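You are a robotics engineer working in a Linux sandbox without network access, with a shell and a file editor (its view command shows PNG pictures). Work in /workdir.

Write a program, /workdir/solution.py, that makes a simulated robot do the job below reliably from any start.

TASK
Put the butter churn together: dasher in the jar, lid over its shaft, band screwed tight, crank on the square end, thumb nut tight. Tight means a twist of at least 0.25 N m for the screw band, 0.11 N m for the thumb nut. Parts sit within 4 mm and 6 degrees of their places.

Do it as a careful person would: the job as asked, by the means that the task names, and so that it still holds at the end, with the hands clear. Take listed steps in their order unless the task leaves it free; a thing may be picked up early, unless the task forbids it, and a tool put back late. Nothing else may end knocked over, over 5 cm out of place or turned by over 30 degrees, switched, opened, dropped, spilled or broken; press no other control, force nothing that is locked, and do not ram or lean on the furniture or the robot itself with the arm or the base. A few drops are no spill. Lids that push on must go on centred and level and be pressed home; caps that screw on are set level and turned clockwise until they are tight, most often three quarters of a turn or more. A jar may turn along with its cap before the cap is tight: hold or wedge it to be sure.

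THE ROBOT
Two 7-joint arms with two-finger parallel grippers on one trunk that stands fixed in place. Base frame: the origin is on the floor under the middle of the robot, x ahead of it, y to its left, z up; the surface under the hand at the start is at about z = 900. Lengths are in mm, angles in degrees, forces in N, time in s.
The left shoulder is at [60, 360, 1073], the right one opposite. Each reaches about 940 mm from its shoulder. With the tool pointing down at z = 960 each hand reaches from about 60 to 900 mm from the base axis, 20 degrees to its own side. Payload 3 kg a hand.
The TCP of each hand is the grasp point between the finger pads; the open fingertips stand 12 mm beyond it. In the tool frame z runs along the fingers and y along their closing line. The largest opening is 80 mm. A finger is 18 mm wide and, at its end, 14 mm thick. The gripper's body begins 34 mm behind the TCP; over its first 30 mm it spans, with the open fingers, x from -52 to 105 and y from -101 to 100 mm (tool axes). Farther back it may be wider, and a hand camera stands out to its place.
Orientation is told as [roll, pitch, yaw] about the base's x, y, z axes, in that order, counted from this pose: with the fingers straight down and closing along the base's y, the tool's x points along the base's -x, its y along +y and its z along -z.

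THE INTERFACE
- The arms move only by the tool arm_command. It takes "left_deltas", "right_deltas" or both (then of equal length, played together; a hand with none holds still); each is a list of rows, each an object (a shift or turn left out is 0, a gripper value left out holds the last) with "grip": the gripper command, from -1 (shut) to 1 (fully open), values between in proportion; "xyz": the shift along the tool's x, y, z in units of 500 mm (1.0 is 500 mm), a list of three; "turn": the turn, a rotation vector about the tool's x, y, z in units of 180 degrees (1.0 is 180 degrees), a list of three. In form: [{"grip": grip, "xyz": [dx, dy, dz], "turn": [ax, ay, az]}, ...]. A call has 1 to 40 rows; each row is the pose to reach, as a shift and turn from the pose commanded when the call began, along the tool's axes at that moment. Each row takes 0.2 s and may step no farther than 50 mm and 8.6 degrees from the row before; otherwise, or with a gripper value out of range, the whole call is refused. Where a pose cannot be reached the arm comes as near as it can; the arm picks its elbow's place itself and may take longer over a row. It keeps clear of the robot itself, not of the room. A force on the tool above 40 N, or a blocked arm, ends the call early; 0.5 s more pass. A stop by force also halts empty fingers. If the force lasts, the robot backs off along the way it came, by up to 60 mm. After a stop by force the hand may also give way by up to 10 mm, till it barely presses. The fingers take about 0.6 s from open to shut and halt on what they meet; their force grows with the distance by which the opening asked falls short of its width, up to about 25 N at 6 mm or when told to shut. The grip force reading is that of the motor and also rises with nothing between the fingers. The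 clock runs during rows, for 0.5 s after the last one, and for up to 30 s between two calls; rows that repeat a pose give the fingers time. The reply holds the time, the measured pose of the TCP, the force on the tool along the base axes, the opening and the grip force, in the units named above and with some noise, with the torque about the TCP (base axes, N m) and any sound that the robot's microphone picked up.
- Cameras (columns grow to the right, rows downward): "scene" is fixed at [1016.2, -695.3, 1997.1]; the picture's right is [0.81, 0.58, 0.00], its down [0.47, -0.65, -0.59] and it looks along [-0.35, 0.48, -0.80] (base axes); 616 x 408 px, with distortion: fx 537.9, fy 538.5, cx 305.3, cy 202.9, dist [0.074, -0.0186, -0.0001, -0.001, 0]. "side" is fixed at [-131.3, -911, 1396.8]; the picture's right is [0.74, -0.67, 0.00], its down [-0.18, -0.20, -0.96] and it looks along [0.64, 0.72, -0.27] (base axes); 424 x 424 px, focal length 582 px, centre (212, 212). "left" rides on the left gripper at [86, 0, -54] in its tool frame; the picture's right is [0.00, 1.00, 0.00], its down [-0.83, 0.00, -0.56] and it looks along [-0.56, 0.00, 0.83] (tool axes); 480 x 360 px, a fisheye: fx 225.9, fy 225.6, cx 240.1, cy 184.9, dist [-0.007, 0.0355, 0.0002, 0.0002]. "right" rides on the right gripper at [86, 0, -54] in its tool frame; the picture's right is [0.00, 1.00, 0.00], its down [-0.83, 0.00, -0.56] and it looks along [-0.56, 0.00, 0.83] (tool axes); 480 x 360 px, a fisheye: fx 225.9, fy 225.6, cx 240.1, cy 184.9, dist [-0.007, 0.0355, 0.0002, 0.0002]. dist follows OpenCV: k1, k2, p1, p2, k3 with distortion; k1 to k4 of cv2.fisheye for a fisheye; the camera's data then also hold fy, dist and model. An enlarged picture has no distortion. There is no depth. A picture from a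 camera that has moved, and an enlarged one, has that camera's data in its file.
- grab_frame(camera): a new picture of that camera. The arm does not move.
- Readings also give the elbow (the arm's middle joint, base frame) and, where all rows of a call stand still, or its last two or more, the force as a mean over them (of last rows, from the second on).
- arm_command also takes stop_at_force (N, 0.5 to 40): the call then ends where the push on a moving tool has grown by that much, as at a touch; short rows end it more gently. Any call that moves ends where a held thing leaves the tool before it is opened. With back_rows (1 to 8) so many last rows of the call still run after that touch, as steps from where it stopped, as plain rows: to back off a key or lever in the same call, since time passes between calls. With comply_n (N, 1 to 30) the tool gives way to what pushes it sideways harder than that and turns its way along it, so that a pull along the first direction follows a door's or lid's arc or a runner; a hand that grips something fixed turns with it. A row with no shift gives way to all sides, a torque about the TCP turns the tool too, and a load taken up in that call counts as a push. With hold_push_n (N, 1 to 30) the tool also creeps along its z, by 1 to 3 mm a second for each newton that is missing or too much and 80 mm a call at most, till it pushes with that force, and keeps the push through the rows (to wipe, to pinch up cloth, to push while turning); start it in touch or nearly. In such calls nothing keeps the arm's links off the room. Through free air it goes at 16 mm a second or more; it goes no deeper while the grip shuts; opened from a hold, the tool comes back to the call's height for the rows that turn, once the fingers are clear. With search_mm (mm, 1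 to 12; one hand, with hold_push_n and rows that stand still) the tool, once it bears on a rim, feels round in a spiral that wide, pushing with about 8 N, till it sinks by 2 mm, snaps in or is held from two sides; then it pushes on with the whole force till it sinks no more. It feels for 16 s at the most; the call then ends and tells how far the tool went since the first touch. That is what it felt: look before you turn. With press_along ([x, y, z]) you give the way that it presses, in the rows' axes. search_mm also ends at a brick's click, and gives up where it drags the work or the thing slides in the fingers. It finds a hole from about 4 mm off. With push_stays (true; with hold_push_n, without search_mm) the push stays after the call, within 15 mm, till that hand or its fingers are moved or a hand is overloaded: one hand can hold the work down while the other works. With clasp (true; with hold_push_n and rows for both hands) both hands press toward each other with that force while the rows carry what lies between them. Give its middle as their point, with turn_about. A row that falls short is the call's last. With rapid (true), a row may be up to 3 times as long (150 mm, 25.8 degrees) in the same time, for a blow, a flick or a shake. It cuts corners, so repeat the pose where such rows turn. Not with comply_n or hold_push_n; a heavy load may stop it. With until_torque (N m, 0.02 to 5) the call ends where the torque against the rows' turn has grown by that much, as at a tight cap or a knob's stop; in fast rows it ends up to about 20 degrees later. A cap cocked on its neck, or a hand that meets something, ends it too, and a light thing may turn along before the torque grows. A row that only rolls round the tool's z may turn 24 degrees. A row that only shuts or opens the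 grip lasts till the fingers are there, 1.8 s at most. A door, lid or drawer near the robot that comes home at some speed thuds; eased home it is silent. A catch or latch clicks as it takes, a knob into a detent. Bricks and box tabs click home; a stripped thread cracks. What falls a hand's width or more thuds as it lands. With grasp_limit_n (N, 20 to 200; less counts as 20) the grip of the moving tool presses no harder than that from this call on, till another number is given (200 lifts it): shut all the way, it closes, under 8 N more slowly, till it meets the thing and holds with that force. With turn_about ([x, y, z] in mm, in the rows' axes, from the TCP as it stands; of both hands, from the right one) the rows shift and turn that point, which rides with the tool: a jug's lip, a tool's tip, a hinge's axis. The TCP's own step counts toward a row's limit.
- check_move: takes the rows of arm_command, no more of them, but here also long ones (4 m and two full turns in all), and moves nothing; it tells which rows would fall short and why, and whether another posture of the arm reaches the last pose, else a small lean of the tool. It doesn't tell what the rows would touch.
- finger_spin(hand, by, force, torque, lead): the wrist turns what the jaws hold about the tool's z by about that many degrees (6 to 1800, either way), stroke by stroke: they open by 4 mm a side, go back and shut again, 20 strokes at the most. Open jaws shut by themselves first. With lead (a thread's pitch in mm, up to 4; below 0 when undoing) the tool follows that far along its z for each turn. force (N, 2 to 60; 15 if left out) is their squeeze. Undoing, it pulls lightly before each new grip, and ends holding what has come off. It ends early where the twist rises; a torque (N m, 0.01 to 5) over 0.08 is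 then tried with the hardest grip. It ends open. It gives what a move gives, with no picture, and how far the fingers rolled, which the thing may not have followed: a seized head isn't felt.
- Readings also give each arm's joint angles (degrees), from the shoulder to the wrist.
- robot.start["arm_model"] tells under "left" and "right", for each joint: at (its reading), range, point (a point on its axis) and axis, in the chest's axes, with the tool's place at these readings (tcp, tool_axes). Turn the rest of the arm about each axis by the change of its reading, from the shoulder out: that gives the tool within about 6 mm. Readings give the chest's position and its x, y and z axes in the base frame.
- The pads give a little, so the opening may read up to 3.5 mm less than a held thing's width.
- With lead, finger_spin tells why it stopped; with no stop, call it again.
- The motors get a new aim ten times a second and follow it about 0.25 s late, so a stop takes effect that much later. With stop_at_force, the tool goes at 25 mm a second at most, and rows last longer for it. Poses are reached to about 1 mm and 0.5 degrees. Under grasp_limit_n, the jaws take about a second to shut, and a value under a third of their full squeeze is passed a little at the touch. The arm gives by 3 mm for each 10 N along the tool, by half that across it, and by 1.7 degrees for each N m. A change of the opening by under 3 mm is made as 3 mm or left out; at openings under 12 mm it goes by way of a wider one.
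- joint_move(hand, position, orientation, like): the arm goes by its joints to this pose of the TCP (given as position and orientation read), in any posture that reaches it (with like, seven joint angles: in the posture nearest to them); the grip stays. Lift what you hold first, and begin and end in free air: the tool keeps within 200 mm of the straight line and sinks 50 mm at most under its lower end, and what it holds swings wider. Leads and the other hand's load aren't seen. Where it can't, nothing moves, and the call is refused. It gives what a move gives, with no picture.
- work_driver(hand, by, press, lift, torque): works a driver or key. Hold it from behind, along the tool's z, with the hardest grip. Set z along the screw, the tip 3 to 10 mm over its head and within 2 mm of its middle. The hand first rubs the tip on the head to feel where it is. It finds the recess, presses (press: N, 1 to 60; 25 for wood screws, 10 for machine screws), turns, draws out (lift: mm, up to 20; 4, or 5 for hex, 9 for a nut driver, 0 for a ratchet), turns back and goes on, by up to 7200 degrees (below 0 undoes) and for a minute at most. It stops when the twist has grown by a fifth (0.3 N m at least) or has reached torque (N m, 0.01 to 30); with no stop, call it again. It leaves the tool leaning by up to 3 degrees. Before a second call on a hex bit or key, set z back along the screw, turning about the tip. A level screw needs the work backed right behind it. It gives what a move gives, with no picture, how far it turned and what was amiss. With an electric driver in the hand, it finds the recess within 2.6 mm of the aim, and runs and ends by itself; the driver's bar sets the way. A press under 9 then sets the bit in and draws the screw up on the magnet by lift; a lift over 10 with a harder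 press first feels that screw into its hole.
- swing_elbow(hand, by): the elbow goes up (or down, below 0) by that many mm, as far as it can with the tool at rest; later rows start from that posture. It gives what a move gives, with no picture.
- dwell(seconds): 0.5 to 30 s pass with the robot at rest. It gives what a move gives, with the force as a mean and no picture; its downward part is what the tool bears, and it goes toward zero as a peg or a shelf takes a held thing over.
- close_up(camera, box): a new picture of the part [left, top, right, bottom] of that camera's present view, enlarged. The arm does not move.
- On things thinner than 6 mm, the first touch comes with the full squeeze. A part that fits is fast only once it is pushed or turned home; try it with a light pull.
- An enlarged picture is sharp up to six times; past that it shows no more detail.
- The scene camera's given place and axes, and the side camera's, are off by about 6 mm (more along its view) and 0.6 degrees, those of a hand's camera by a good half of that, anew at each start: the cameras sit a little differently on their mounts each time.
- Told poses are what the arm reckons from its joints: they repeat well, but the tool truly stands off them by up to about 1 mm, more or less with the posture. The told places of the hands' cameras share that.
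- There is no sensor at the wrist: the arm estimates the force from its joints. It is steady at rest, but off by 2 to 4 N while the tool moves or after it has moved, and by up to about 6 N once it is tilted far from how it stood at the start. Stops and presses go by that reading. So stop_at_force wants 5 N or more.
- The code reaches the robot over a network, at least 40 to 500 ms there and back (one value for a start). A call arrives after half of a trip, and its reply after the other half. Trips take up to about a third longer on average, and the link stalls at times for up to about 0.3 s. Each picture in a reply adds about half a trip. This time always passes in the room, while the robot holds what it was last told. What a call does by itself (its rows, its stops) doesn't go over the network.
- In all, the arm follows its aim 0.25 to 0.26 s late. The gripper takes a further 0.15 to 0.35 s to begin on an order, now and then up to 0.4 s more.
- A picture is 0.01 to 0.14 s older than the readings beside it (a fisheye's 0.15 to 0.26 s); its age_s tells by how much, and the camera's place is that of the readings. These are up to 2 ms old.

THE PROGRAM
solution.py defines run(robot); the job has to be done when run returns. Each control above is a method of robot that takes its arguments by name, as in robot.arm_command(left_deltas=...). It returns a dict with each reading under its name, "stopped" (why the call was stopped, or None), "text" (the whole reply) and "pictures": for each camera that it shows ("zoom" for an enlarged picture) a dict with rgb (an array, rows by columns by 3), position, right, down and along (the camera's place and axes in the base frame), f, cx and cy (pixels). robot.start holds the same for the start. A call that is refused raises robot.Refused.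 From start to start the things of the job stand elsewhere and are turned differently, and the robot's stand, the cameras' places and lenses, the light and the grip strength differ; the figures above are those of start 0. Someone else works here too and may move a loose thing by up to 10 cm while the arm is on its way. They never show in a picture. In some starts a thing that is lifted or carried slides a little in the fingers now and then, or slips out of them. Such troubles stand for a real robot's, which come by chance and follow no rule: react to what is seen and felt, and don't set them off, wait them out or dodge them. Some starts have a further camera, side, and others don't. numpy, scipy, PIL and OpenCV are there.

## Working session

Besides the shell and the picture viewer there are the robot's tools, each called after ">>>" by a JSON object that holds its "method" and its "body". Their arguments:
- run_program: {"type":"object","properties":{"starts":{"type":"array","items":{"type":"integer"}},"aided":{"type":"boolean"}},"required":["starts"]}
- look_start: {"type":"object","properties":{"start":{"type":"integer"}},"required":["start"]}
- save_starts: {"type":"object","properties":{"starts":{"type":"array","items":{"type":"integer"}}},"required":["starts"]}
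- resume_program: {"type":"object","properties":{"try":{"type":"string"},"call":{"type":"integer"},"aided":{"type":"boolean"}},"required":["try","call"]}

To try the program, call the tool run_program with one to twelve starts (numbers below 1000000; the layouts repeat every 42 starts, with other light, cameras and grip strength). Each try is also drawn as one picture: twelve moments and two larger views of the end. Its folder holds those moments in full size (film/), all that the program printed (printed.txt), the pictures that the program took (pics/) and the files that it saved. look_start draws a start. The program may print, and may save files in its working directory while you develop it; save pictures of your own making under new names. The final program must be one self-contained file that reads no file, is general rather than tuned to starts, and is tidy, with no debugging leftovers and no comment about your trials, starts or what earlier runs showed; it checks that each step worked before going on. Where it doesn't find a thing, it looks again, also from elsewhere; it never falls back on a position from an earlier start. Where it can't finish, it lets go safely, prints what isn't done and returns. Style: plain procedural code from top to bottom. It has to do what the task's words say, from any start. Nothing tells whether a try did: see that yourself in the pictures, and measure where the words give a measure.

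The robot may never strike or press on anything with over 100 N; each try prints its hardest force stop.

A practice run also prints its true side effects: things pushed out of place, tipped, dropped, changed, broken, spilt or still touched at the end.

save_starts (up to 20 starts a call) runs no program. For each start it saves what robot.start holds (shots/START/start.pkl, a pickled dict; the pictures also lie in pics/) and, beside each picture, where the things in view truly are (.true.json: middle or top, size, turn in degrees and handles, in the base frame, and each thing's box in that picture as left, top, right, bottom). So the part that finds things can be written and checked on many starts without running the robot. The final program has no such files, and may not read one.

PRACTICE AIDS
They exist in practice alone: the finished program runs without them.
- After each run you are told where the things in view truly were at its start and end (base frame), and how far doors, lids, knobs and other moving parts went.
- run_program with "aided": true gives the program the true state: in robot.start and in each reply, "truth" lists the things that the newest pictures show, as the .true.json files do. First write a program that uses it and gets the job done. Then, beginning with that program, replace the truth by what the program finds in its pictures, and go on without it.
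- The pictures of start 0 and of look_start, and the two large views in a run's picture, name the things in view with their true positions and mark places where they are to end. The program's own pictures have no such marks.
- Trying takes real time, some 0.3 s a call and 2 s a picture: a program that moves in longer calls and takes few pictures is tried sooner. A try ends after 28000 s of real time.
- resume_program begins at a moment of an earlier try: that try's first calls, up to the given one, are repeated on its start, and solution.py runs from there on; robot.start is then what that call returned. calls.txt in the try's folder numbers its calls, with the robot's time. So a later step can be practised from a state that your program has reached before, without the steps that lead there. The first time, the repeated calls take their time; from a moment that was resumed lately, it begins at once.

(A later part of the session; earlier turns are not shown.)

```bash
cd /workdir/dev; cat arm.py motion.py scene.py
```

```text
# ---------------------------------------------------------------- the arms' geometry
# A stance is a tool pose written as x, y, z, yaw, lean, roll. With a positive lean the camera's side of the hand dips.


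def pose_of(stances):
    stances = np.asarray(stances, float)
    T = np.zeros(stances.shape[:-1] + (4, 4))
    turn = Rotation.from_euler('ZYX', stances[..., 3:].reshape(-1, 3) * [1, -1, 1], degrees=True).as_matrix()
    T[..., :3, :3], T[..., :3, 3], T[..., 3, 3] = (turn @ DOWN).reshape(T[..., :3, :3].shape), stances[..., :3], 1
    return T


def stance_of(hand, T):
    """The stance of a tool pose, with the yaw counted the way the wrist can turn."""
    angles = Rotation.from_matrix((T[..., :3, :3] @ DOWN).reshape(-1, 3, 3)).as_euler('ZYX', degrees=True) * [1, -1, 1]
    stances = np.concatenate([T[..., :3, 3], angles.reshape(T.shape[:-2] + (3,))], -1)
    middle = bearing(hand, stances) + (45 if hand == 'right' else -45)
    stances[..., 3] = (stances[..., 3] - middle + 180) % 360 - 180 + middle
    return stances


def shoulder(hand):
    return apply(STATE['chest'], STATE['arms'][hand]['point'][0])


def bearing(hand, points):
    way = np.asarray(points)[..., :2] - shoulder(hand)[:2]
    return np.degrees(np.arctan2(way[..., 1], way[..., 0]))


def links(hand, q):
    """For rows of joint angles: the tool's axes and place, and a point on each joint with its axis."""
    arm = STATE['arms'][hand]
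    R, p = np.tile(STATE['chest'][:3, :3], (len(q), 1, 1)), STATE['chest'][:3, 3]
    points, axes = [], []
    for axis, point, angle in zip(unit(np.array(arm['axis'])), np.array(arm['point']), np.radians(q - arm['at']).T):
        points.append(R @ point + p), axes.append(R @ axis)
        R = R @ Rotation.from_rotvec(angle[:, None] * axis).as_matrix()
        p = points[-1] - R @ point
    return R @ np.array(arm['tool_axes']).T, R @ arm['tcp'] + p, np.stack(points, 1), np.stack(axes, 1)


def follow(hand, q, routes):
    """Play routes of stances through from the joint angles q, as the arm would.

    Returns the joint angles at each stance and the ease up to there: the least distance in degrees from a joint's end,
    from the stretched arm and from a swinging shoulder. It is negative where the arm would fall short.
    """
    low, high = np.array(STATE['arms'][hand]['range']).T + np.array([[0, 0, 0, 30, 0, 0, 0], [0] * 7])
    q = np.tile(q, (len(routes), 1)) if np.ndim(q) == 1 else np.array(q, float)
    ease, angles, eases = np.full(len(q), 99.0), [], []
    for a, b in zip(routes.swapaxes(0, 1), routes.swapaxes(0, 1)[1:]):
        count = int((abs(b - a) / [30, 30, 30, 9, 6, 6]).max()) + 1
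        for share in np.r_[np.arange(1, count + 1) / count, 1]:
            T = pose_of(a + share * (b - a))
            R, p, points, axes = links(hand, q)
            miss = np.c_[(T[:, :3, 3] - p) / 1000, Rotation.from_matrix(T[:, :3, :3] @ R.swapaxes(1, 2)).as_rotvec()]
            J = np.concatenate([np.cross(axes, p[:, None] - points) / 1000, axes], 2)
            step = np.degrees(J @ np.linalg.solve(J.swapaxes(1, 2) @ J + 1e-5 * np.eye(6), miss[..., None]))[..., 0]
            q = q + np.clip(step, -40, 40)
            ease = np.minimum(ease, np.minimum(np.minimum(q - low, high - q).min(1), 2 * (30 - abs(step).max(1))))
        angles.append(q), eases.append(ease)
    return np.stack(angles, 1), np.stack(eases, 1)


# ---------------------------------------------------------------- moving and looking


def act(control, **arguments):
    reply = getattr(STATE['robot'], control)(**arguments)
    if 'left_position' in reply:
        STATE['read'] = reply
    heard(reply)  # dev
    return reply


def reading(hand, what):
    return np.array(STATE['read'][hand + '_' + what], float)


def tool(hand):
    return pose(reading(hand, 'position'), spin('xyz', reading(hand, 'orientation')) @ DOWN)


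def commanded(hand):
    return STATE['aims'].setdefault(hand, (tool(hand), 0))[0]


def send(paths, opening=None, **options):
    """One call that takes each hand through its tool poses. Keeps track of the commanded poses, from which rows count."""
    deltas = {}
    for hand, poses in paths.items():
        steps = [gap(np.eye(4), inv(commanded(hand)) @ T) for T in poses]
        grip = {} if opening is None else {'grip': float(np.clip(opening / 40 - 1, -1, 1))}
        deltas[hand + '_deltas'] = [dict(grip, xyz=(d[:3] / 500).tolist(), turn=(d[3:] / 180).tolist()) for d in steps]
    reply = act('arm_command', **deltas, **options)
    arrived = not reply['stopped'] and 'out of reach' not in reply['text']
    for hand, poses in paths.items():
        miss, count = gap(poses[-1], tool(hand)), STATE['aims'].pop(hand)[1]
        if arrived and 'hold_push_n' not in options and np.linalg.norm(miss[:3]) < 2.5 and np.linalg.norm(miss[3:]) < 1.3:
            STATE['aims'][hand] = (nudged(poses[-1], miss / (count + 1)), min(count + 1, 6))
    return arrived


def rows_through(hand, targets, step):
    """The stances of the rows that lead from the commanded pose through the targets."""
    corners = stance_of(hand, np.array([commanded(hand)] + list(np.reshape(targets, (-1, 4, 4)))))
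    rows = []
    for a, b in zip(corners, corners[1:]):
        turn = np.hypot(b[3] - a[3], np.linalg.norm(b[4:] - a[4:])) + 0.7 * abs(b[5] - a[5])
        count = int(max(np.linalg.norm(b[:3] - a[:3]) / step, turn / 8.0)) + 1
        rows += [a + (b - a) * k / count for k in range(1, count + 1)]
    return rows


def move_hands(targets, opening=None, step=45.0, rest=0, **options):
    """Take each hand through one or more tool poses in straight lines. Tells whether they got there."""
    rows = {hand: rows_through(hand, goals, step) for hand, goals in targets.items()}
    total = max(map(len, rows.values())) + rest
    rows = {hand: np.array(own + own[-1:] * (total - len(own))) for hand, own in rows.items()}
    done = 0
    while done < total:
        swing = np.max([abs(own[done:, 3:] - own[done, 3:]).sum(1) for own in rows.values()], 0)
        count = min(40, np.argmax(np.r_[swing, 999] > 165))
        if not send({hand: pose_of(own[done:done + count]) for hand, own in rows.items()}, opening, **options):
            return False
        done += count
    return True


def move(hand, targets, opening=None, step=45.0, rest=0, **options):
    return move_hands({hand: targets}, opening, step, rest, **options)


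def jaws(hand, opening, **options):
    """Drive the fingers to this opening and return the width they then have."""
    act('arm_command', **{hand + '_deltas': [{'grip': float(np.clip(opening / 40 - 1, -1, 1))}]}, **options)
    return float(reading(hand, 'grip_width'))


def turned(T, centre, degrees, rise=0.0):
    """T turned about the upright line through centre."""
    return pose(np.add(centre, [0, 0, rise]), spin('z', degrees)) @ pose(-np.asarray(centre)) @ T


def hand_view(hand, picture):
    return make_view(picture, STATE['mounts'][hand], [(gripper_shape(reading(hand, 'grip_width')), tool(hand))])


def zoom(hand, points, border=10.0):
    """An enlarged view of these points and so many mm around them from this hand's camera."""
    lens = dict(STATE['lenses'][hand], T=tool(hand) @ STATE['cameras'][hand] @ STATE['mounts'][hand])
    size = np.array(lens['rgb'].shape[1::-1])
    uv = np.clip(project(lens, points), 0, size)
    half = np.clip(np.ptp(uv, axis=0).max() / 2 + border * pixels_per_mm(lens, points.mean(0)), 40, 170)
    middle = np.clip((uv.min(0) + uv.max(0)) / 2, half, size - half)
    box = np.r_[middle - half, middle + half].round().astype(int).tolist()
    return keep(hand_view(hand, act('close_up', camera=hand, box=box)['pictures']['zoom']), hand)  # dev
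    return hand_view(hand, act('close_up', camera=hand, box=box)['pictures']['zoom'])


def calibrate(hand):
    """Find how the hand's camera sits on its mount, from where it sees the fingers."""
    STATE['mounts'][hand] = np.eye(4)
    view = dict(zoom(hand, apply(tool(hand), [[0, 0, -3]]), 46), blockers=[])
    view['T'] = inv(tool(hand)) @ view['told']
    shape = finger_edges(reading(hand, 'grip_width'))
    T = search([view], shape, np.eye(4), grid([9, 9, 9], 1), 1)[0]
    T, support = fit([view], shape, T, np.array([4, 4, 4, 0.3, 0.3, 0.3]), prior=np.eye(4), step=0.6)
    STATE['mounts'][hand] = inv(view['T']) @ inv(T) @ view['T']
    return support


def begin(robot):
    STATE.clear()
    STATE.update(robot=robot, read=robot.start, aims={}, trails={}, postures={}, parts={}, fitted=[], held=None, failed=[], floor=901.0,
                 arms=robot.start['arm_model'],
                 chest=pose(robot.start['chest position'], np.array(robot.start['chest axes']).T),
                 mounts={hand: np.eye(4) for hand in HANDS}, lenses={hand: make_view(robot.start['pictures'][hand]) for hand in HANDS})
    STATE['cameras'] = {hand: inv(tool(hand)) @ STATE['lenses'][hand]['told'] for hand in HANDS}


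# ---------------------------------------------------------------- the counter and what stands on it

CELL = 4.0
CORNER = np.array([320.0, -640.0])
CELLS = (200, 320)
LAYERS = 28

# What a part looks like from afar: rings of one colour, each as (colour, radius, height).
MARKS = {
    'jar': [('edge', 29.3, 150), ('edge', 46, 112), ('edge', 30, 141), ('bare', 62, 0)],
    'dasher': [('gold', 0, 20), ('gold', 0, 60), ('gold', 0, 112), ('gold', 0, 150), ('bare', 36, 150), ('bare', 50, 0)],
    'lid': [('red', 4, 20), ('pale', 23, 6), ('bare', 46, 0)],
    'band': [('gold', 30, 14), ('bare', 9, 0), ('bare', 52, 0)],
    'crank': [('red', 4, 6), ('bare', 26, 0)],
    'nut': [('gold', 4, 6), ('bare', 24, 0), ('bare', 12, 60)],
}


def cell_points(height, stride=1):
    x, y = np.meshgrid(*(c + CELL * np.arange(0, n, stride) for c, n in zip(CORNER, CELLS)), indexing='ij')
    return np.stack([x, y, np.full(x.shape, STATE['floor'] + height)], -1)


def above(value, limit, width):
    return 0.5 + 0.5 * np.tanh((value - limit) / width)


def open_pixels(view):
    """Which pixels of a fisheye picture show the room, rather than the hand or what it holds."""
    h, w = view['rgb'].shape[:2]
    uv = np.stack(np.meshgrid(np.arange(1.0, w, 3), np.arange(1.0, h, 3)), -1).reshape(-1, 2)
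    flat = (uv - view['c']) / view['f']
    angle = np.linspace(0, 1.5, 100)
    angle = np.interp(np.linalg.norm(flat, axis=1), bent(angle, view['dist']), angle)[:, None]
    clear = unblocked(view, apply(view['T'], 400 * np.c_[unit(flat) * np.sin(angle), np.cos(angle)])) & in_picture(view, uv)
    return cv2.resize(ndimage.minimum_filter(clear.reshape(h // 3, w // 3), 3).astype(np.float32), (w, h))


def colours(view):
    """For each pixel: whether it shows the room, and how much it is of the bare counter, of brass or wood, red, pale, on an edge."""
    if 'colours' not in view:
        shown, rgb = open_pixels(view), cv2.GaussianBlur(view['rgb'].astype(np.float32), (0, 0), 0.6)
        uv = project(view, cell_points(0, 3)[13:])
        ground = sample(rgb, uv[sample(shown, uv) > 0.5])
        ground = np.median(ground[ground.sum(1) <= np.percentile(ground.sum(1), 50)], 0)
        r, g, b = np.moveaxis(np.log((rgb + 8) / (ground + 8)), 2, 0)
        gold, red = above(g - b, 0.08, 0.08) * above(g, 0.45, 0.25), above(r - g, 0.35, 0.15) * above(r, 0.45, 0.25)
        plain = (1 - gold) * (1 - red)
        maps = {'shown': 1, 'bare': plain * above(-g, -0.85, 0.2), 'gold': gold, 'red': red, 'pale': plain * above(g, 0.6, 0.4),
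                'edge': above(ndimage.gaussian_gradient_magnitude(view['tone'].mean(2), 0.8), 0.035, 0.025)}
        maps['clear'] = ndimage.minimum_filter(maps['bare'], 3) > 0.75
        view['colours'] = {name: (shown * values).astype(np.float32) for name, values in maps.items()}
    return view['colours']


def colour_sums(views, names, points):
    """For each of these colours, its sum over the views at these points."""
    pixels = [project(view, points) for view in views]
    return [sum(sample(colours(view)[name], uv) for view, uv in zip(views, pixels)) for name in names]


def likely_places(views, name):
    """For each cell, how well the colours around it agree with this part standing there."""
    score = np.ones(CELLS)
    for colour, radius, height in MARKS[name]:
        total, shown = colour_sums(views, (colour, 'shown'), cell_points(height))
        steps = np.arange(-int(radius / CELL) - 1, int(radius / CELL) + 2)
        ring = np.maximum(1 - abs(np.hypot(*np.meshgrid(steps, steps)) - radius / CELL), 0)
        score *= cv2.filter2D(total, -1, ring / ring.sum()) / (cv2.filter2D(shown, -1, ring / ring.sum()) + 0.3)
    return score


def on_map(cells, points):
    """The values that a map of the counter has under these points."""
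    return sample(cells.astype(np.float32), ((points[..., :2] - CORNER) / CELL)[..., ::-1])


def map_counter(views):
    """Find where the counter is and what space over it is taken.

    Space is free where the bare counter is seen through it. The rest is taken where it hides counter that is known
    to be bare, or where it reaches all the way down.
    """
    bare, gold, red, shown = colour_sums(views, ('bare', 'gold', 'red', 'shown'), cell_points(0))
    patches = ndimage.label(ndimage.binary_opening(gold + red < 0.3 * shown - 0.4, iterations=4))[0]
    counter = np.maximum.accumulate(patches == np.bincount(patches[patches > 0]).argmax(), 0)
    STATE['counter'] = cv2.morphologyEx(counter.astype(np.uint8), cv2.MORPH_CLOSE, np.ones((1, 45))) > 0
    bare = ndimage.binary_erosion((bare > 0.5 * shown + 0.5) & STATE['counter'])
    points = np.stack([cell_points(2 * CELL * (k + 1), 2) for k in range(LAYERS)], 2)
    clear, hiding, shown = np.zeros((3,) + points.shape[:-1])
    for view in views:
        eye, uv = view['T'][:3, 3], project(view, points)
        behind = eye + (points - eye) * (STATE['floor'] - eye[2]) / (points[..., 2:] - eye[2])
        clear += sample(colours(view)['clear'], uv)
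        shown += sample(colours(view)['shown'], uv)
        hiding += (sample(colours(view)['shown'] - colours(view)['bare'], uv) > 0.6) * on_map(bare, behind)
    unseen = (clear < 0.7) & STATE['counter'][::2, ::2, None]
    lumps = ndimage.label(np.minimum.accumulate(unseen, 2) | (unseen & (hiding > 2.5)), np.ones((3, 3, 3)))[0]
    sure = (lumps > 0) & (np.bincount(lumps.ravel())[lumps] > 15)
    STATE['taken'] = ndimage.binary_dilation(sure, iterations=14, mask=(clear < 0.3 + 0.12 * shown) & ((shown > 7.5) | (hiding > 2.5)))


def find(views, name, shape, also=()):
    """Where the views show this part standing, among the likeliest places and those given: its pose and its score."""
    likely = likely_places(views, name) * (ndimage.distance_transform_edt(STATE['counter']) > 3)
    peaks = np.argsort(-(likely * (likely == ndimage.maximum_filter(likely, 9))).ravel())[:6]
    found = []
    for place in list(cell_points(0).reshape(-1, 3)[peaks]) + list(also):
        near = [view for view in views if sample(colours(view)['shown'], project(view, place[None]))[0] > 0.5]
        near = sorted(near, key=lambda view: np.linalg.norm(view['T'][:3, 3] - place))[:6]
        turns = range(0, {'crank': 360, 'dasher': 90}.get(name, 1), 12)
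        T = search(near, shape, [pose(place, spin('z', a)) for a in turns], grid([12, 12, 0], 3), 3)[0]
        found.append(search(near, shape, [T @ pose(R=spin('z', a)) for a in (-5, 0, 5)], grid([3, 3, 0], 1), 1))
    return max(found, key=lambda f: f[1] * (on_map(ndimage.maximum_filter(likely, 5), f[0][None, :3, 3])[0] + 0.01) ** 0.25)


def clutter_around(parts):
    """The taken space that is not that of these parts, as points."""
    points = np.stack([cell_points(2 * CELL * (k + 1), 2) for k in range(LAYERS)], 2)
    own = cKDTree(np.vstack([apply(P, surface(SHAPES[name], 6)) for name, P in parts.items()]))
    distance = np.zeros(STATE['taken'].shape)
    distance[STATE['taken']] = own.query(points[STATE['taken']])[0]
    lumps, count = ndimage.label(distance > 20, np.ones((3, 3, 3)))
    apart = np.r_[0, ndimage.maximum(distance, lumps, np.arange(1, count + 1))] > 60
    return points[apart[lumps]]
```

```bash
cd /workdir/dev; cat plan.py
```

```text
# ---------------------------------------------------------------- planning

PARKED = {'left': np.array([380.0, 500, 1230, -45, 0, 0]), 'right': np.array([380.0, -500, 1230, 45, 0, 0])}
EASY_POSTURE = [-24.0, -40.0, 0.0, 130.0, 0.0, 90.0, -69.0]
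LEANS = (0, -15, -30, -42, -50, 15, 30, 45)
CRUISE = 265.0

# Where a part is gripped: the middle of the pads in the part's frame, and the part's width there.
GRIPS = {'dasher': [(0, 0, 165, 10)], 'lid': [(0, 0, 27, 21.8)], 'band': [(0, 0, 11, 67.4)],
         'crank': [(0, 0, 9, 20), (55.3, 0, 29, 17)], 'nut': [(0, 0, 9, 20.5)]}

# Where a part goes: the part that guides it, and over that one's foot the heights at which it enters and is seated.
SEATS = {'dasher': ('jar', 150, 6.7), 'lid': ('dasher', 197.5, 137.9), 'band': ('lid', 59.6, -2.8),
         'crank': ('dasher', 197.5, 172.6), 'nut': ('dasher', 197.5, 192.5)}


def opening_for(width):
    return min(80.0, width + 22)


def obstacles(without=(), extra=np.zeros((0, 3))):
    """A search tree of all that stands on the counter, but for the parts named."""
    parts = [apply(P, surface(SHAPES[name], 6)) for name, P in STATE['parts'].items() if name not in without]
    return cKDTree(np.vstack([STATE['clutter'], extra] + parts))


def placed(stances, points):
    T = pose_of(stances)
    return points @ T[..., :3, :3].swapaxes(-1, -2) + T[..., None, :3, 3]


def room(tree, points, enough=30.0):
    """For each row of points, the least distance from an obstacle."""
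    low = points[..., 2] < tree.maxes[2] + enough
    distance = np.full(low.shape, enough)
    distance[low] = tree.query(points[low], distance_upper_bound=enough)[0]
    return distance.min(tuple(range(1, low.ndim)), initial=enough)


def arm_room(tree, hand, q):
    """For each row of joint angles, how far the forearm and the wrist stay from the obstacles."""
    R, p, joints, _ = links(hand, q)
    forearm = joints[:, 3:4] + np.linspace(0.3, 1, 8)[:, None] * (joints[:, 4:5] - joints[:, 3:4])
    return room(tree, np.concatenate([forearm, (p - 250 * R[:, :, 2])[:, None]], 1), 90) - 60


def between(a, b, count):
    """Evenly spaced steps from each row of a to that of b, without a itself."""
    return a[:, None] + np.linspace(0, 1, count + 1)[1:, None] * (b - a)[:, None]


def strain(clearance, ease):
    """What speaks against a way of moving: little room, or little ease in the joints."""
    cost = 300 / np.clip(clearance, 1, 30) + 100 / np.clip(ease, 1, 25) - 14
    return np.where((clearance < 2) | (ease < 2), np.inf, cost)


def cheapest(cost, count):
    order = np.argsort(cost, kind='stable')[:count]
    return order[np.isfinite(cost[order])]


def grip_pose(centre, yaw, lean, ground):
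    """The tool pose with the middle of the pads at centre, or as much higher as keeps the fingertips off the ground."""
    a = np.radians(abs(lean))
    z = max(centre[2], ground + 2.5 + 9 * (np.cos(a) + np.sin(a)) - 1.2 * np.sin(2 * a))
    return pose_of([centre[0], centre[1], z, yaw, lean, 0]) @ pose([0, 0, -3])


def wrist_from_shoulder(hand, stances):
    return placed(stances, np.array([[0, 0, -207.0]]))[:, 0] - shoulder(hand)


def lifted(hand, stances, z):
    """The stances raised to at least z, and drawn toward the shoulder as far as it takes to keep the arm bent."""
    stances = np.c_[stances[:, :2], np.maximum(stances[:, 2], z), stances[:, 3:]]
    wrist = wrist_from_shoulder(hand, stances)
    excess = np.linalg.norm(wrist[:, :2], axis=1) - np.sqrt(np.maximum(775 ** 2 - wrist[:, 2] ** 2, 0))
    stances[:, :2] -= unit(wrist[:, :2]) * np.maximum(excess, 0)[:, None]
    return stances


def from_park(hand, corners):
    """The joint angles at the corners of routes that begin at the parking place, and the ease of each route."""
    routes = np.stack([np.tile(PARKED[hand], (len(corners[0]), 1))] + corners, 1)
    q, ease = follow(hand, STATE['postures'][hand], routes)
    return q, ease[:, -1]


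def holds_on(name, grip):
    """The tool poses in which the fingers could close on a part at this grip without the hand touching the counter."""
    P, body = STATE['parts'][name], hand_points()
    if 20 < tilt_of(P) < 160:
        yaws = np.degrees(np.arctan2(P[1, 2], P[0, 2])) + np.array([0, 180])
    elif name == 'crank' and grip[0] == 0:
        yaws = yaw_of(P) + np.array([-10, 0, 10, 170, 180, 190])
    else:
        yaws = range(0, 360, 10)
    holds = [grip_pose(apply(P, grip[:3]), yaw, lean, STATE['floor']) for yaw in yaws for lean in LEANS]
    return np.array([T for T in holds if apply(T, body)[:, 2].min() > STATE['floor'] + 5])


def ways_to_take(name, grip, hand):
    """The easiest few ways at each lean in which this hand can take a part.

    Each has its cost, the stances at which the approach begins and ends, and the joint angles on the way out.
    """
    centre, own = apply(STATE['parts'][name], grip[:3]), apply(STATE['parts'][name], surface(SHAPES[name], 6))
    tree, points = obstacles([name], own[np.linalg.norm(own - centre, axis=1) > 45]), hand_points(opening_for(grip[3]))
    hold = stance_of(hand, holds_on(name, grip))
    hold = hold[np.linalg.norm(wrist_from_shoulder(hand, hold), axis=1) < 812]
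    hold = hold[room(tree, placed(hold, points)) > 2] if len(hold) else hold
    if not len(hold):
        return []
    slant = np.concatenate([np.where(hold[:, 4] > 1, a, -a) for a in (0, 35, 65)])
    hold = np.tile(hold, (3, 1))
    start = hold - 110 * np.c_[pose_of(np.c_[hold[:, :4], slant, 0 * slant])[:, :3, 2], np.zeros((len(hold), 3))]
    high = lifted(hand, start, STATE['floor'] + CRUISE)
    q, ease = from_park(hand, [high, start, hold])
    clearance = arm_room(tree, hand, q[:, -1]) * (ease > 2)
    eyes = placed(start, STATE['cameras'][hand][None, :3, 3])[:, 0]
    clearance = np.minimum(clearance, room(obstacles([name]), between(eyes, np.tile(centre, (len(eyes), 1)), 12)[:, :-2]))
    for k in np.flatnonzero(clearance > 2):
        path = np.concatenate([between(start[[k]], hold[[k]], 5), between(high[[k]], start[[k]], 5)], 1)
        clearance[k] = min(clearance[k], room(tree, placed(path, points))[0])
    cost = 0.03 * abs(slant) + 0.1 * abs(hold[:, 4]) + strain(clearance, ease)
    cost += sum(40 * (abs(hold - other)[:, :5] < [25, 25, 25, 25, 10]).all(1) for other in STATE['failed'])
    return [{'hand': hand, 'grip': grip, 'cost': cost[k], 'start': start[k], 'hold': hold[k], 'q': q[k, 1]}
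            for lean in LEANS for k in cheapest(np.where(abs(hold[:, 4] - lean) < 1, cost, np.inf), 6)]


def look_pose(T):
    """The tool pose drawn back from T, so that the camera sees what lies under the held part."""
    return pose(T[:3, 3] - 45 * unit(T[:3, 0] * [1, 1, 0]) + [0, 0, 20], T[:3, :3])


def plan_carry(name, ways, goals, entry, leans):
    """The easiest way to bring a part to one of the goals, from so far above it and with a lean in this range, or None."""
    plans, tree, beside = [], obstacles([name]), obstacles([name, 'dasher'])
    for hand in HANDS:
        options = [dict(way, goal=goal, seat=stance_of(hand, goal @ inv(STATE['parts'][name]) @ pose_of(way['hold'])))
                   for way in ways if way['hand'] == hand for goal in goals]
        options = [option for option in options if leans[0] <= option['seat'][4] <= leans[1]]
        if not options:
            continue
        cost, start, hold, seat, q = (np.array([option[key] for option in options]) for key in ('cost', 'start', 'hold', 'seat', 'q'))
        over = seat + [0, 0, entry + 10, 0, 0, 0]
        look = stance_of(hand, np.array([look_pose(T) for T in pose_of(over)]))
        high = lifted(hand, start, np.maximum(look[:, 2], STATE['floor'] + CRUISE))
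        near = lifted(hand, look, high[:, 2])
        q, ease = follow(hand, q, np.stack([start, high, near, look, over, seat], 1))
        cost = cost + 0.01 * abs(seat[:, 3] - hold[:, 3]) + 0.002 * np.linalg.norm(near[:, :2] - high[:, :2], axis=1)
        for k in cheapest(cost + strain(30, ease[:, -1]), 60):
            load = apply(inv(pose_of(hold[k])) @ STATE['parts'][name], surface(SHAPES[name]))
            legs = (hold, start, 4), (start, high, 4), (high, near, 12), (near, look, 2)
            trip = np.concatenate([between(a[[k]], b[[k]], count) for a, b, count in legs], 1)
            clearance = min(room(tree, placed(trip, np.vstack([load, hand_points(options[k]['grip'][3])])))[0],
                            room(beside, placed(between(over[[k]], seat[[k]], 4), hand_points()))[0], arm_room(tree, hand, q[k, -1:])[0])
            plans.append(dict(options[k], cost=cost[k] + strain(clearance, ease[k, -1]), high=high[k], near=near[k], dbg=(clearance, ease[k, -1])))
    return min((plan for plan in plans if np.isfinite(plan['cost'])), key=lambda plan: plan['cost'], default=None)


def plan_fitting(name, ways):
    """A way to bring a part straight to its seat on the churn, or None."""
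    guide, entry, seat = SEATS[name]
    goals = [raised(STATE['parts'][guide], seat) @ pose(R=spin('z', a)) for a in range(0, 360, 90 if name == 'crank' else 20)]
    leans = {'band': (-52, -40), 'dasher': (-65, 32)}.get(name, (-52, 32))
    return plan_carry(name, [way for way in ways if way['grip'] == GRIPS[name][0]], goals, entry - seat, leans)


def free_spots(name, hands):
    """Places on the counter with room for a part and a hand, which these hands reach well; best first."""
    spots = cell_points(0, 6)[ndimage.distance_transform_edt(STATE['counter'])[::6, ::6] * CELL > 60]
    clearance = room(obstacles([name]), spots[:, None] + np.arange(10, 200, 30)[:, None] * [0, 0, 1], 140)
    cost = np.where(clearance > 75, 140 - clearance, np.inf) + 0.1 * np.linalg.norm(spots - STATE['parts'][name][:3, 3], axis=1)
    cost += sum(np.maximum(np.linalg.norm(spots[:, :2] - shoulder(hand)[:2], axis=1) - 700, 0) for hand in hands)
    chosen = []
    for k in cheapest(cost, len(cost)):
        if all(np.linalg.norm(spots[k] - other) > 70 for other in chosen):
            chosen.append(spots[k])
    return chosen


def plan_relay(name, ways):
    """A way to set a part down upright at a place from where it can well be fitted, or None."""
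    worker = min(HANDS, key=lambda hand: np.linalg.norm(STATE['parts']['jar'][:3, 3] - shoulder(hand)))
    where, plans = STATE['parts'][name], []
    for spot in free_spots(name, {worker, min(ways, key=lambda way: way['cost'])['hand']})[:4]:
        turns = (0, 60, 120, 180, 240, 300) if name == 'crank' else range(0, 360, 30)
        plan = plan_carry(name, ways, [pose(spot, spin('z', bearing(worker, spot) + a)) for a in turns], 30, (-52, 32))
        if plan:
            STATE['parts'][name] = plan['goal']
            onward = plan_fitting(name, ways_to_take(name, GRIPS[name][0], worker))
            STATE['parts'][name] = where
            plans += [dict(plan, cost=plan['cost'] + onward['cost'] + 10, relay=True)] if onward else []
            if onward and onward['cost'] < 25:
                break
    return min(plans, key=lambda plan: plan['cost'], default=None)


def plan_errand(name, ways):
    """The easiest way to get a part nearer to its seat: straight there, or by way of a better place on the counter."""
    plans = [plan_fitting(name, ways)]
    if ways and not (plans[0] and plans[0]['cost'] < 35):
        plans.append(plan_relay(name, ways))
    return min(filter(None, plans), key=lambda plan: plan['cost'], default=None)


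def stroke_pose(name, yaw, lean):
    """The tool pose in which the band or the nut is gripped on the churn."""
    foot = STATE['parts'][name][:3, 3]
    return grip_pose(foot + [0, 0, 17 if name == 'band' else 0], yaw, lean, foot[2] - 0.7)


def plan_arcs(name, hand, lean):
    """The arcs over which a hand can turn the band or the nut at this lean, each with its first yaw and its span."""
    yaws = np.round(stance_of(hand, stroke_pose(name, 0, 0))[3], -1) + np.arange(-520, 370, 10)
    grips = np.array([np.r_[stroke_pose(name, yaw, lean)[:3, 3], yaw, lean, 0] for yaw in yaws])
    first = np.flatnonzero(abs(stance_of(hand, pose_of(grips))[:, 3] - yaws) < 1)
    steps = first[:, None] - np.arange(17)
    tree = obstacles(['jar'] + list(STATE['fitted']))
    clearance = np.minimum.accumulate(room(tree, placed(grips, hand_points(opening_for(GRIPS[name][0][3]))))[steps], 1)
    over = grips[first] + [0, 0, 70, 0, 0, 0]
    high = lifted(hand, over, STATE['floor'] + CRUISE)
    routes = np.concatenate([np.stack([np.tile(PARKED[hand], (len(first), 1)), high, over], 1), grips[steps]], 1)
    ease = follow(hand, STATE['postures'][hand], routes)[1][:, 2:]
    cost = strain(clearance, ease) + 3000 / (10 * np.arange(17) + 1)
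    cost[:, [0, 1, 2, 3, 8, 9, 10]] = np.inf
    return [{'hand': hand, 'lean': lean, 'yaw': yaws[k], 'span': 10 * row.argmin(), 'cost': row.min(), 'high': high[n]}
            for n, (k, row) in enumerate(zip(first, cost)) if np.isfinite(row.min())]


def plan_band():
    """The easiest arc for turning the band, with the hand leaning so that the dasher's shaft passes its palm."""
    arcs = [arc for hand in HANDS for lean in (-42, -50) for arc in plan_arcs('band', hand, lean)]
    return min(arcs, key=lambda arc: arc['cost'] - 0.2 * arc['lean'], default=None)


def knob_pose(azimuth, lean):
    """The tool pose in which a hand holds the crank's knob from the side."""
    return pose_of(np.r_[STATE['parts']['crank'][:3, 3] + spin('z', azimuth) @ [55.3, 0, 29], azimuth + 180, lean, 0]) @ pose([0, 0, -3])


def plan_holds(hand):
    """The ways in which a hand can hold the crank from its own side, each with the azimuth at which the knob has to stand."""
    choices = [(azimuth * (1 if hand == 'left' else -1), lean) for azimuth in range(30, 180, 10) for lean in (62, 75)]
    hold, start = (stance_of(hand, np.array([knob_pose(*choice) @ pose([0, 0, -back]) for choice in choices])) for back in (0, 70))
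    high = lifted(hand, start, STATE['floor'] + CRUISE + 60)
    q, ease = from_park(hand, [high, start, hold])
    tree = obstacles(STATE['fitted'])
    path = np.concatenate([between(high, start, 4), between(start, hold, 3)], 1)
    cost = strain(np.minimum(room(tree, placed(path, hand_points(40))), arm_room(tree, hand, q[:, -1])), ease)
    return [{'hand': hand, 'azimuth': azimuth, 'lean': lean, 'high': high[k], 'cost': cost[k] + 0.05 * abs(abs(azimuth) - 110) - 0.2 * (lean - 75)}
            for k, (azimuth, lean) in enumerate(choices) if np.isfinite(cost[k])]


def plan_nut():
    """The easiest pair of an arc for turning the nut and a hold on the knob, or None.

    While the knob is held, the turning hand's camera has to face away from it: its strokes begin at a yaw of the
    knob's azimuth plus the hold's lead.
    """
    pairs = []
    for hand, helper in (HANDS, HANDS[::-1]):
        holds = [dict(hold, lead=lead, cost=hold['cost'] + 0.3 * abs(lead - 15)) for hold in plan_holds(helper) for lead in (5, 15, 25)]
        for arc in [arc for lean in (0, 10, 18, 26) for arc in plan_arcs('nut', hand, lean)]:
            pairs += [(arc, hold) for hold in holds if (arc['yaw'] - hold['azimuth'] - hold['lead']) % 360 <= arc['span'] - 35]
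    return min(pairs, key=lambda pair: pair[0]['cost'] + 0.3 * pair[0]['lean'] + pair[1]['cost'], default=None)
```

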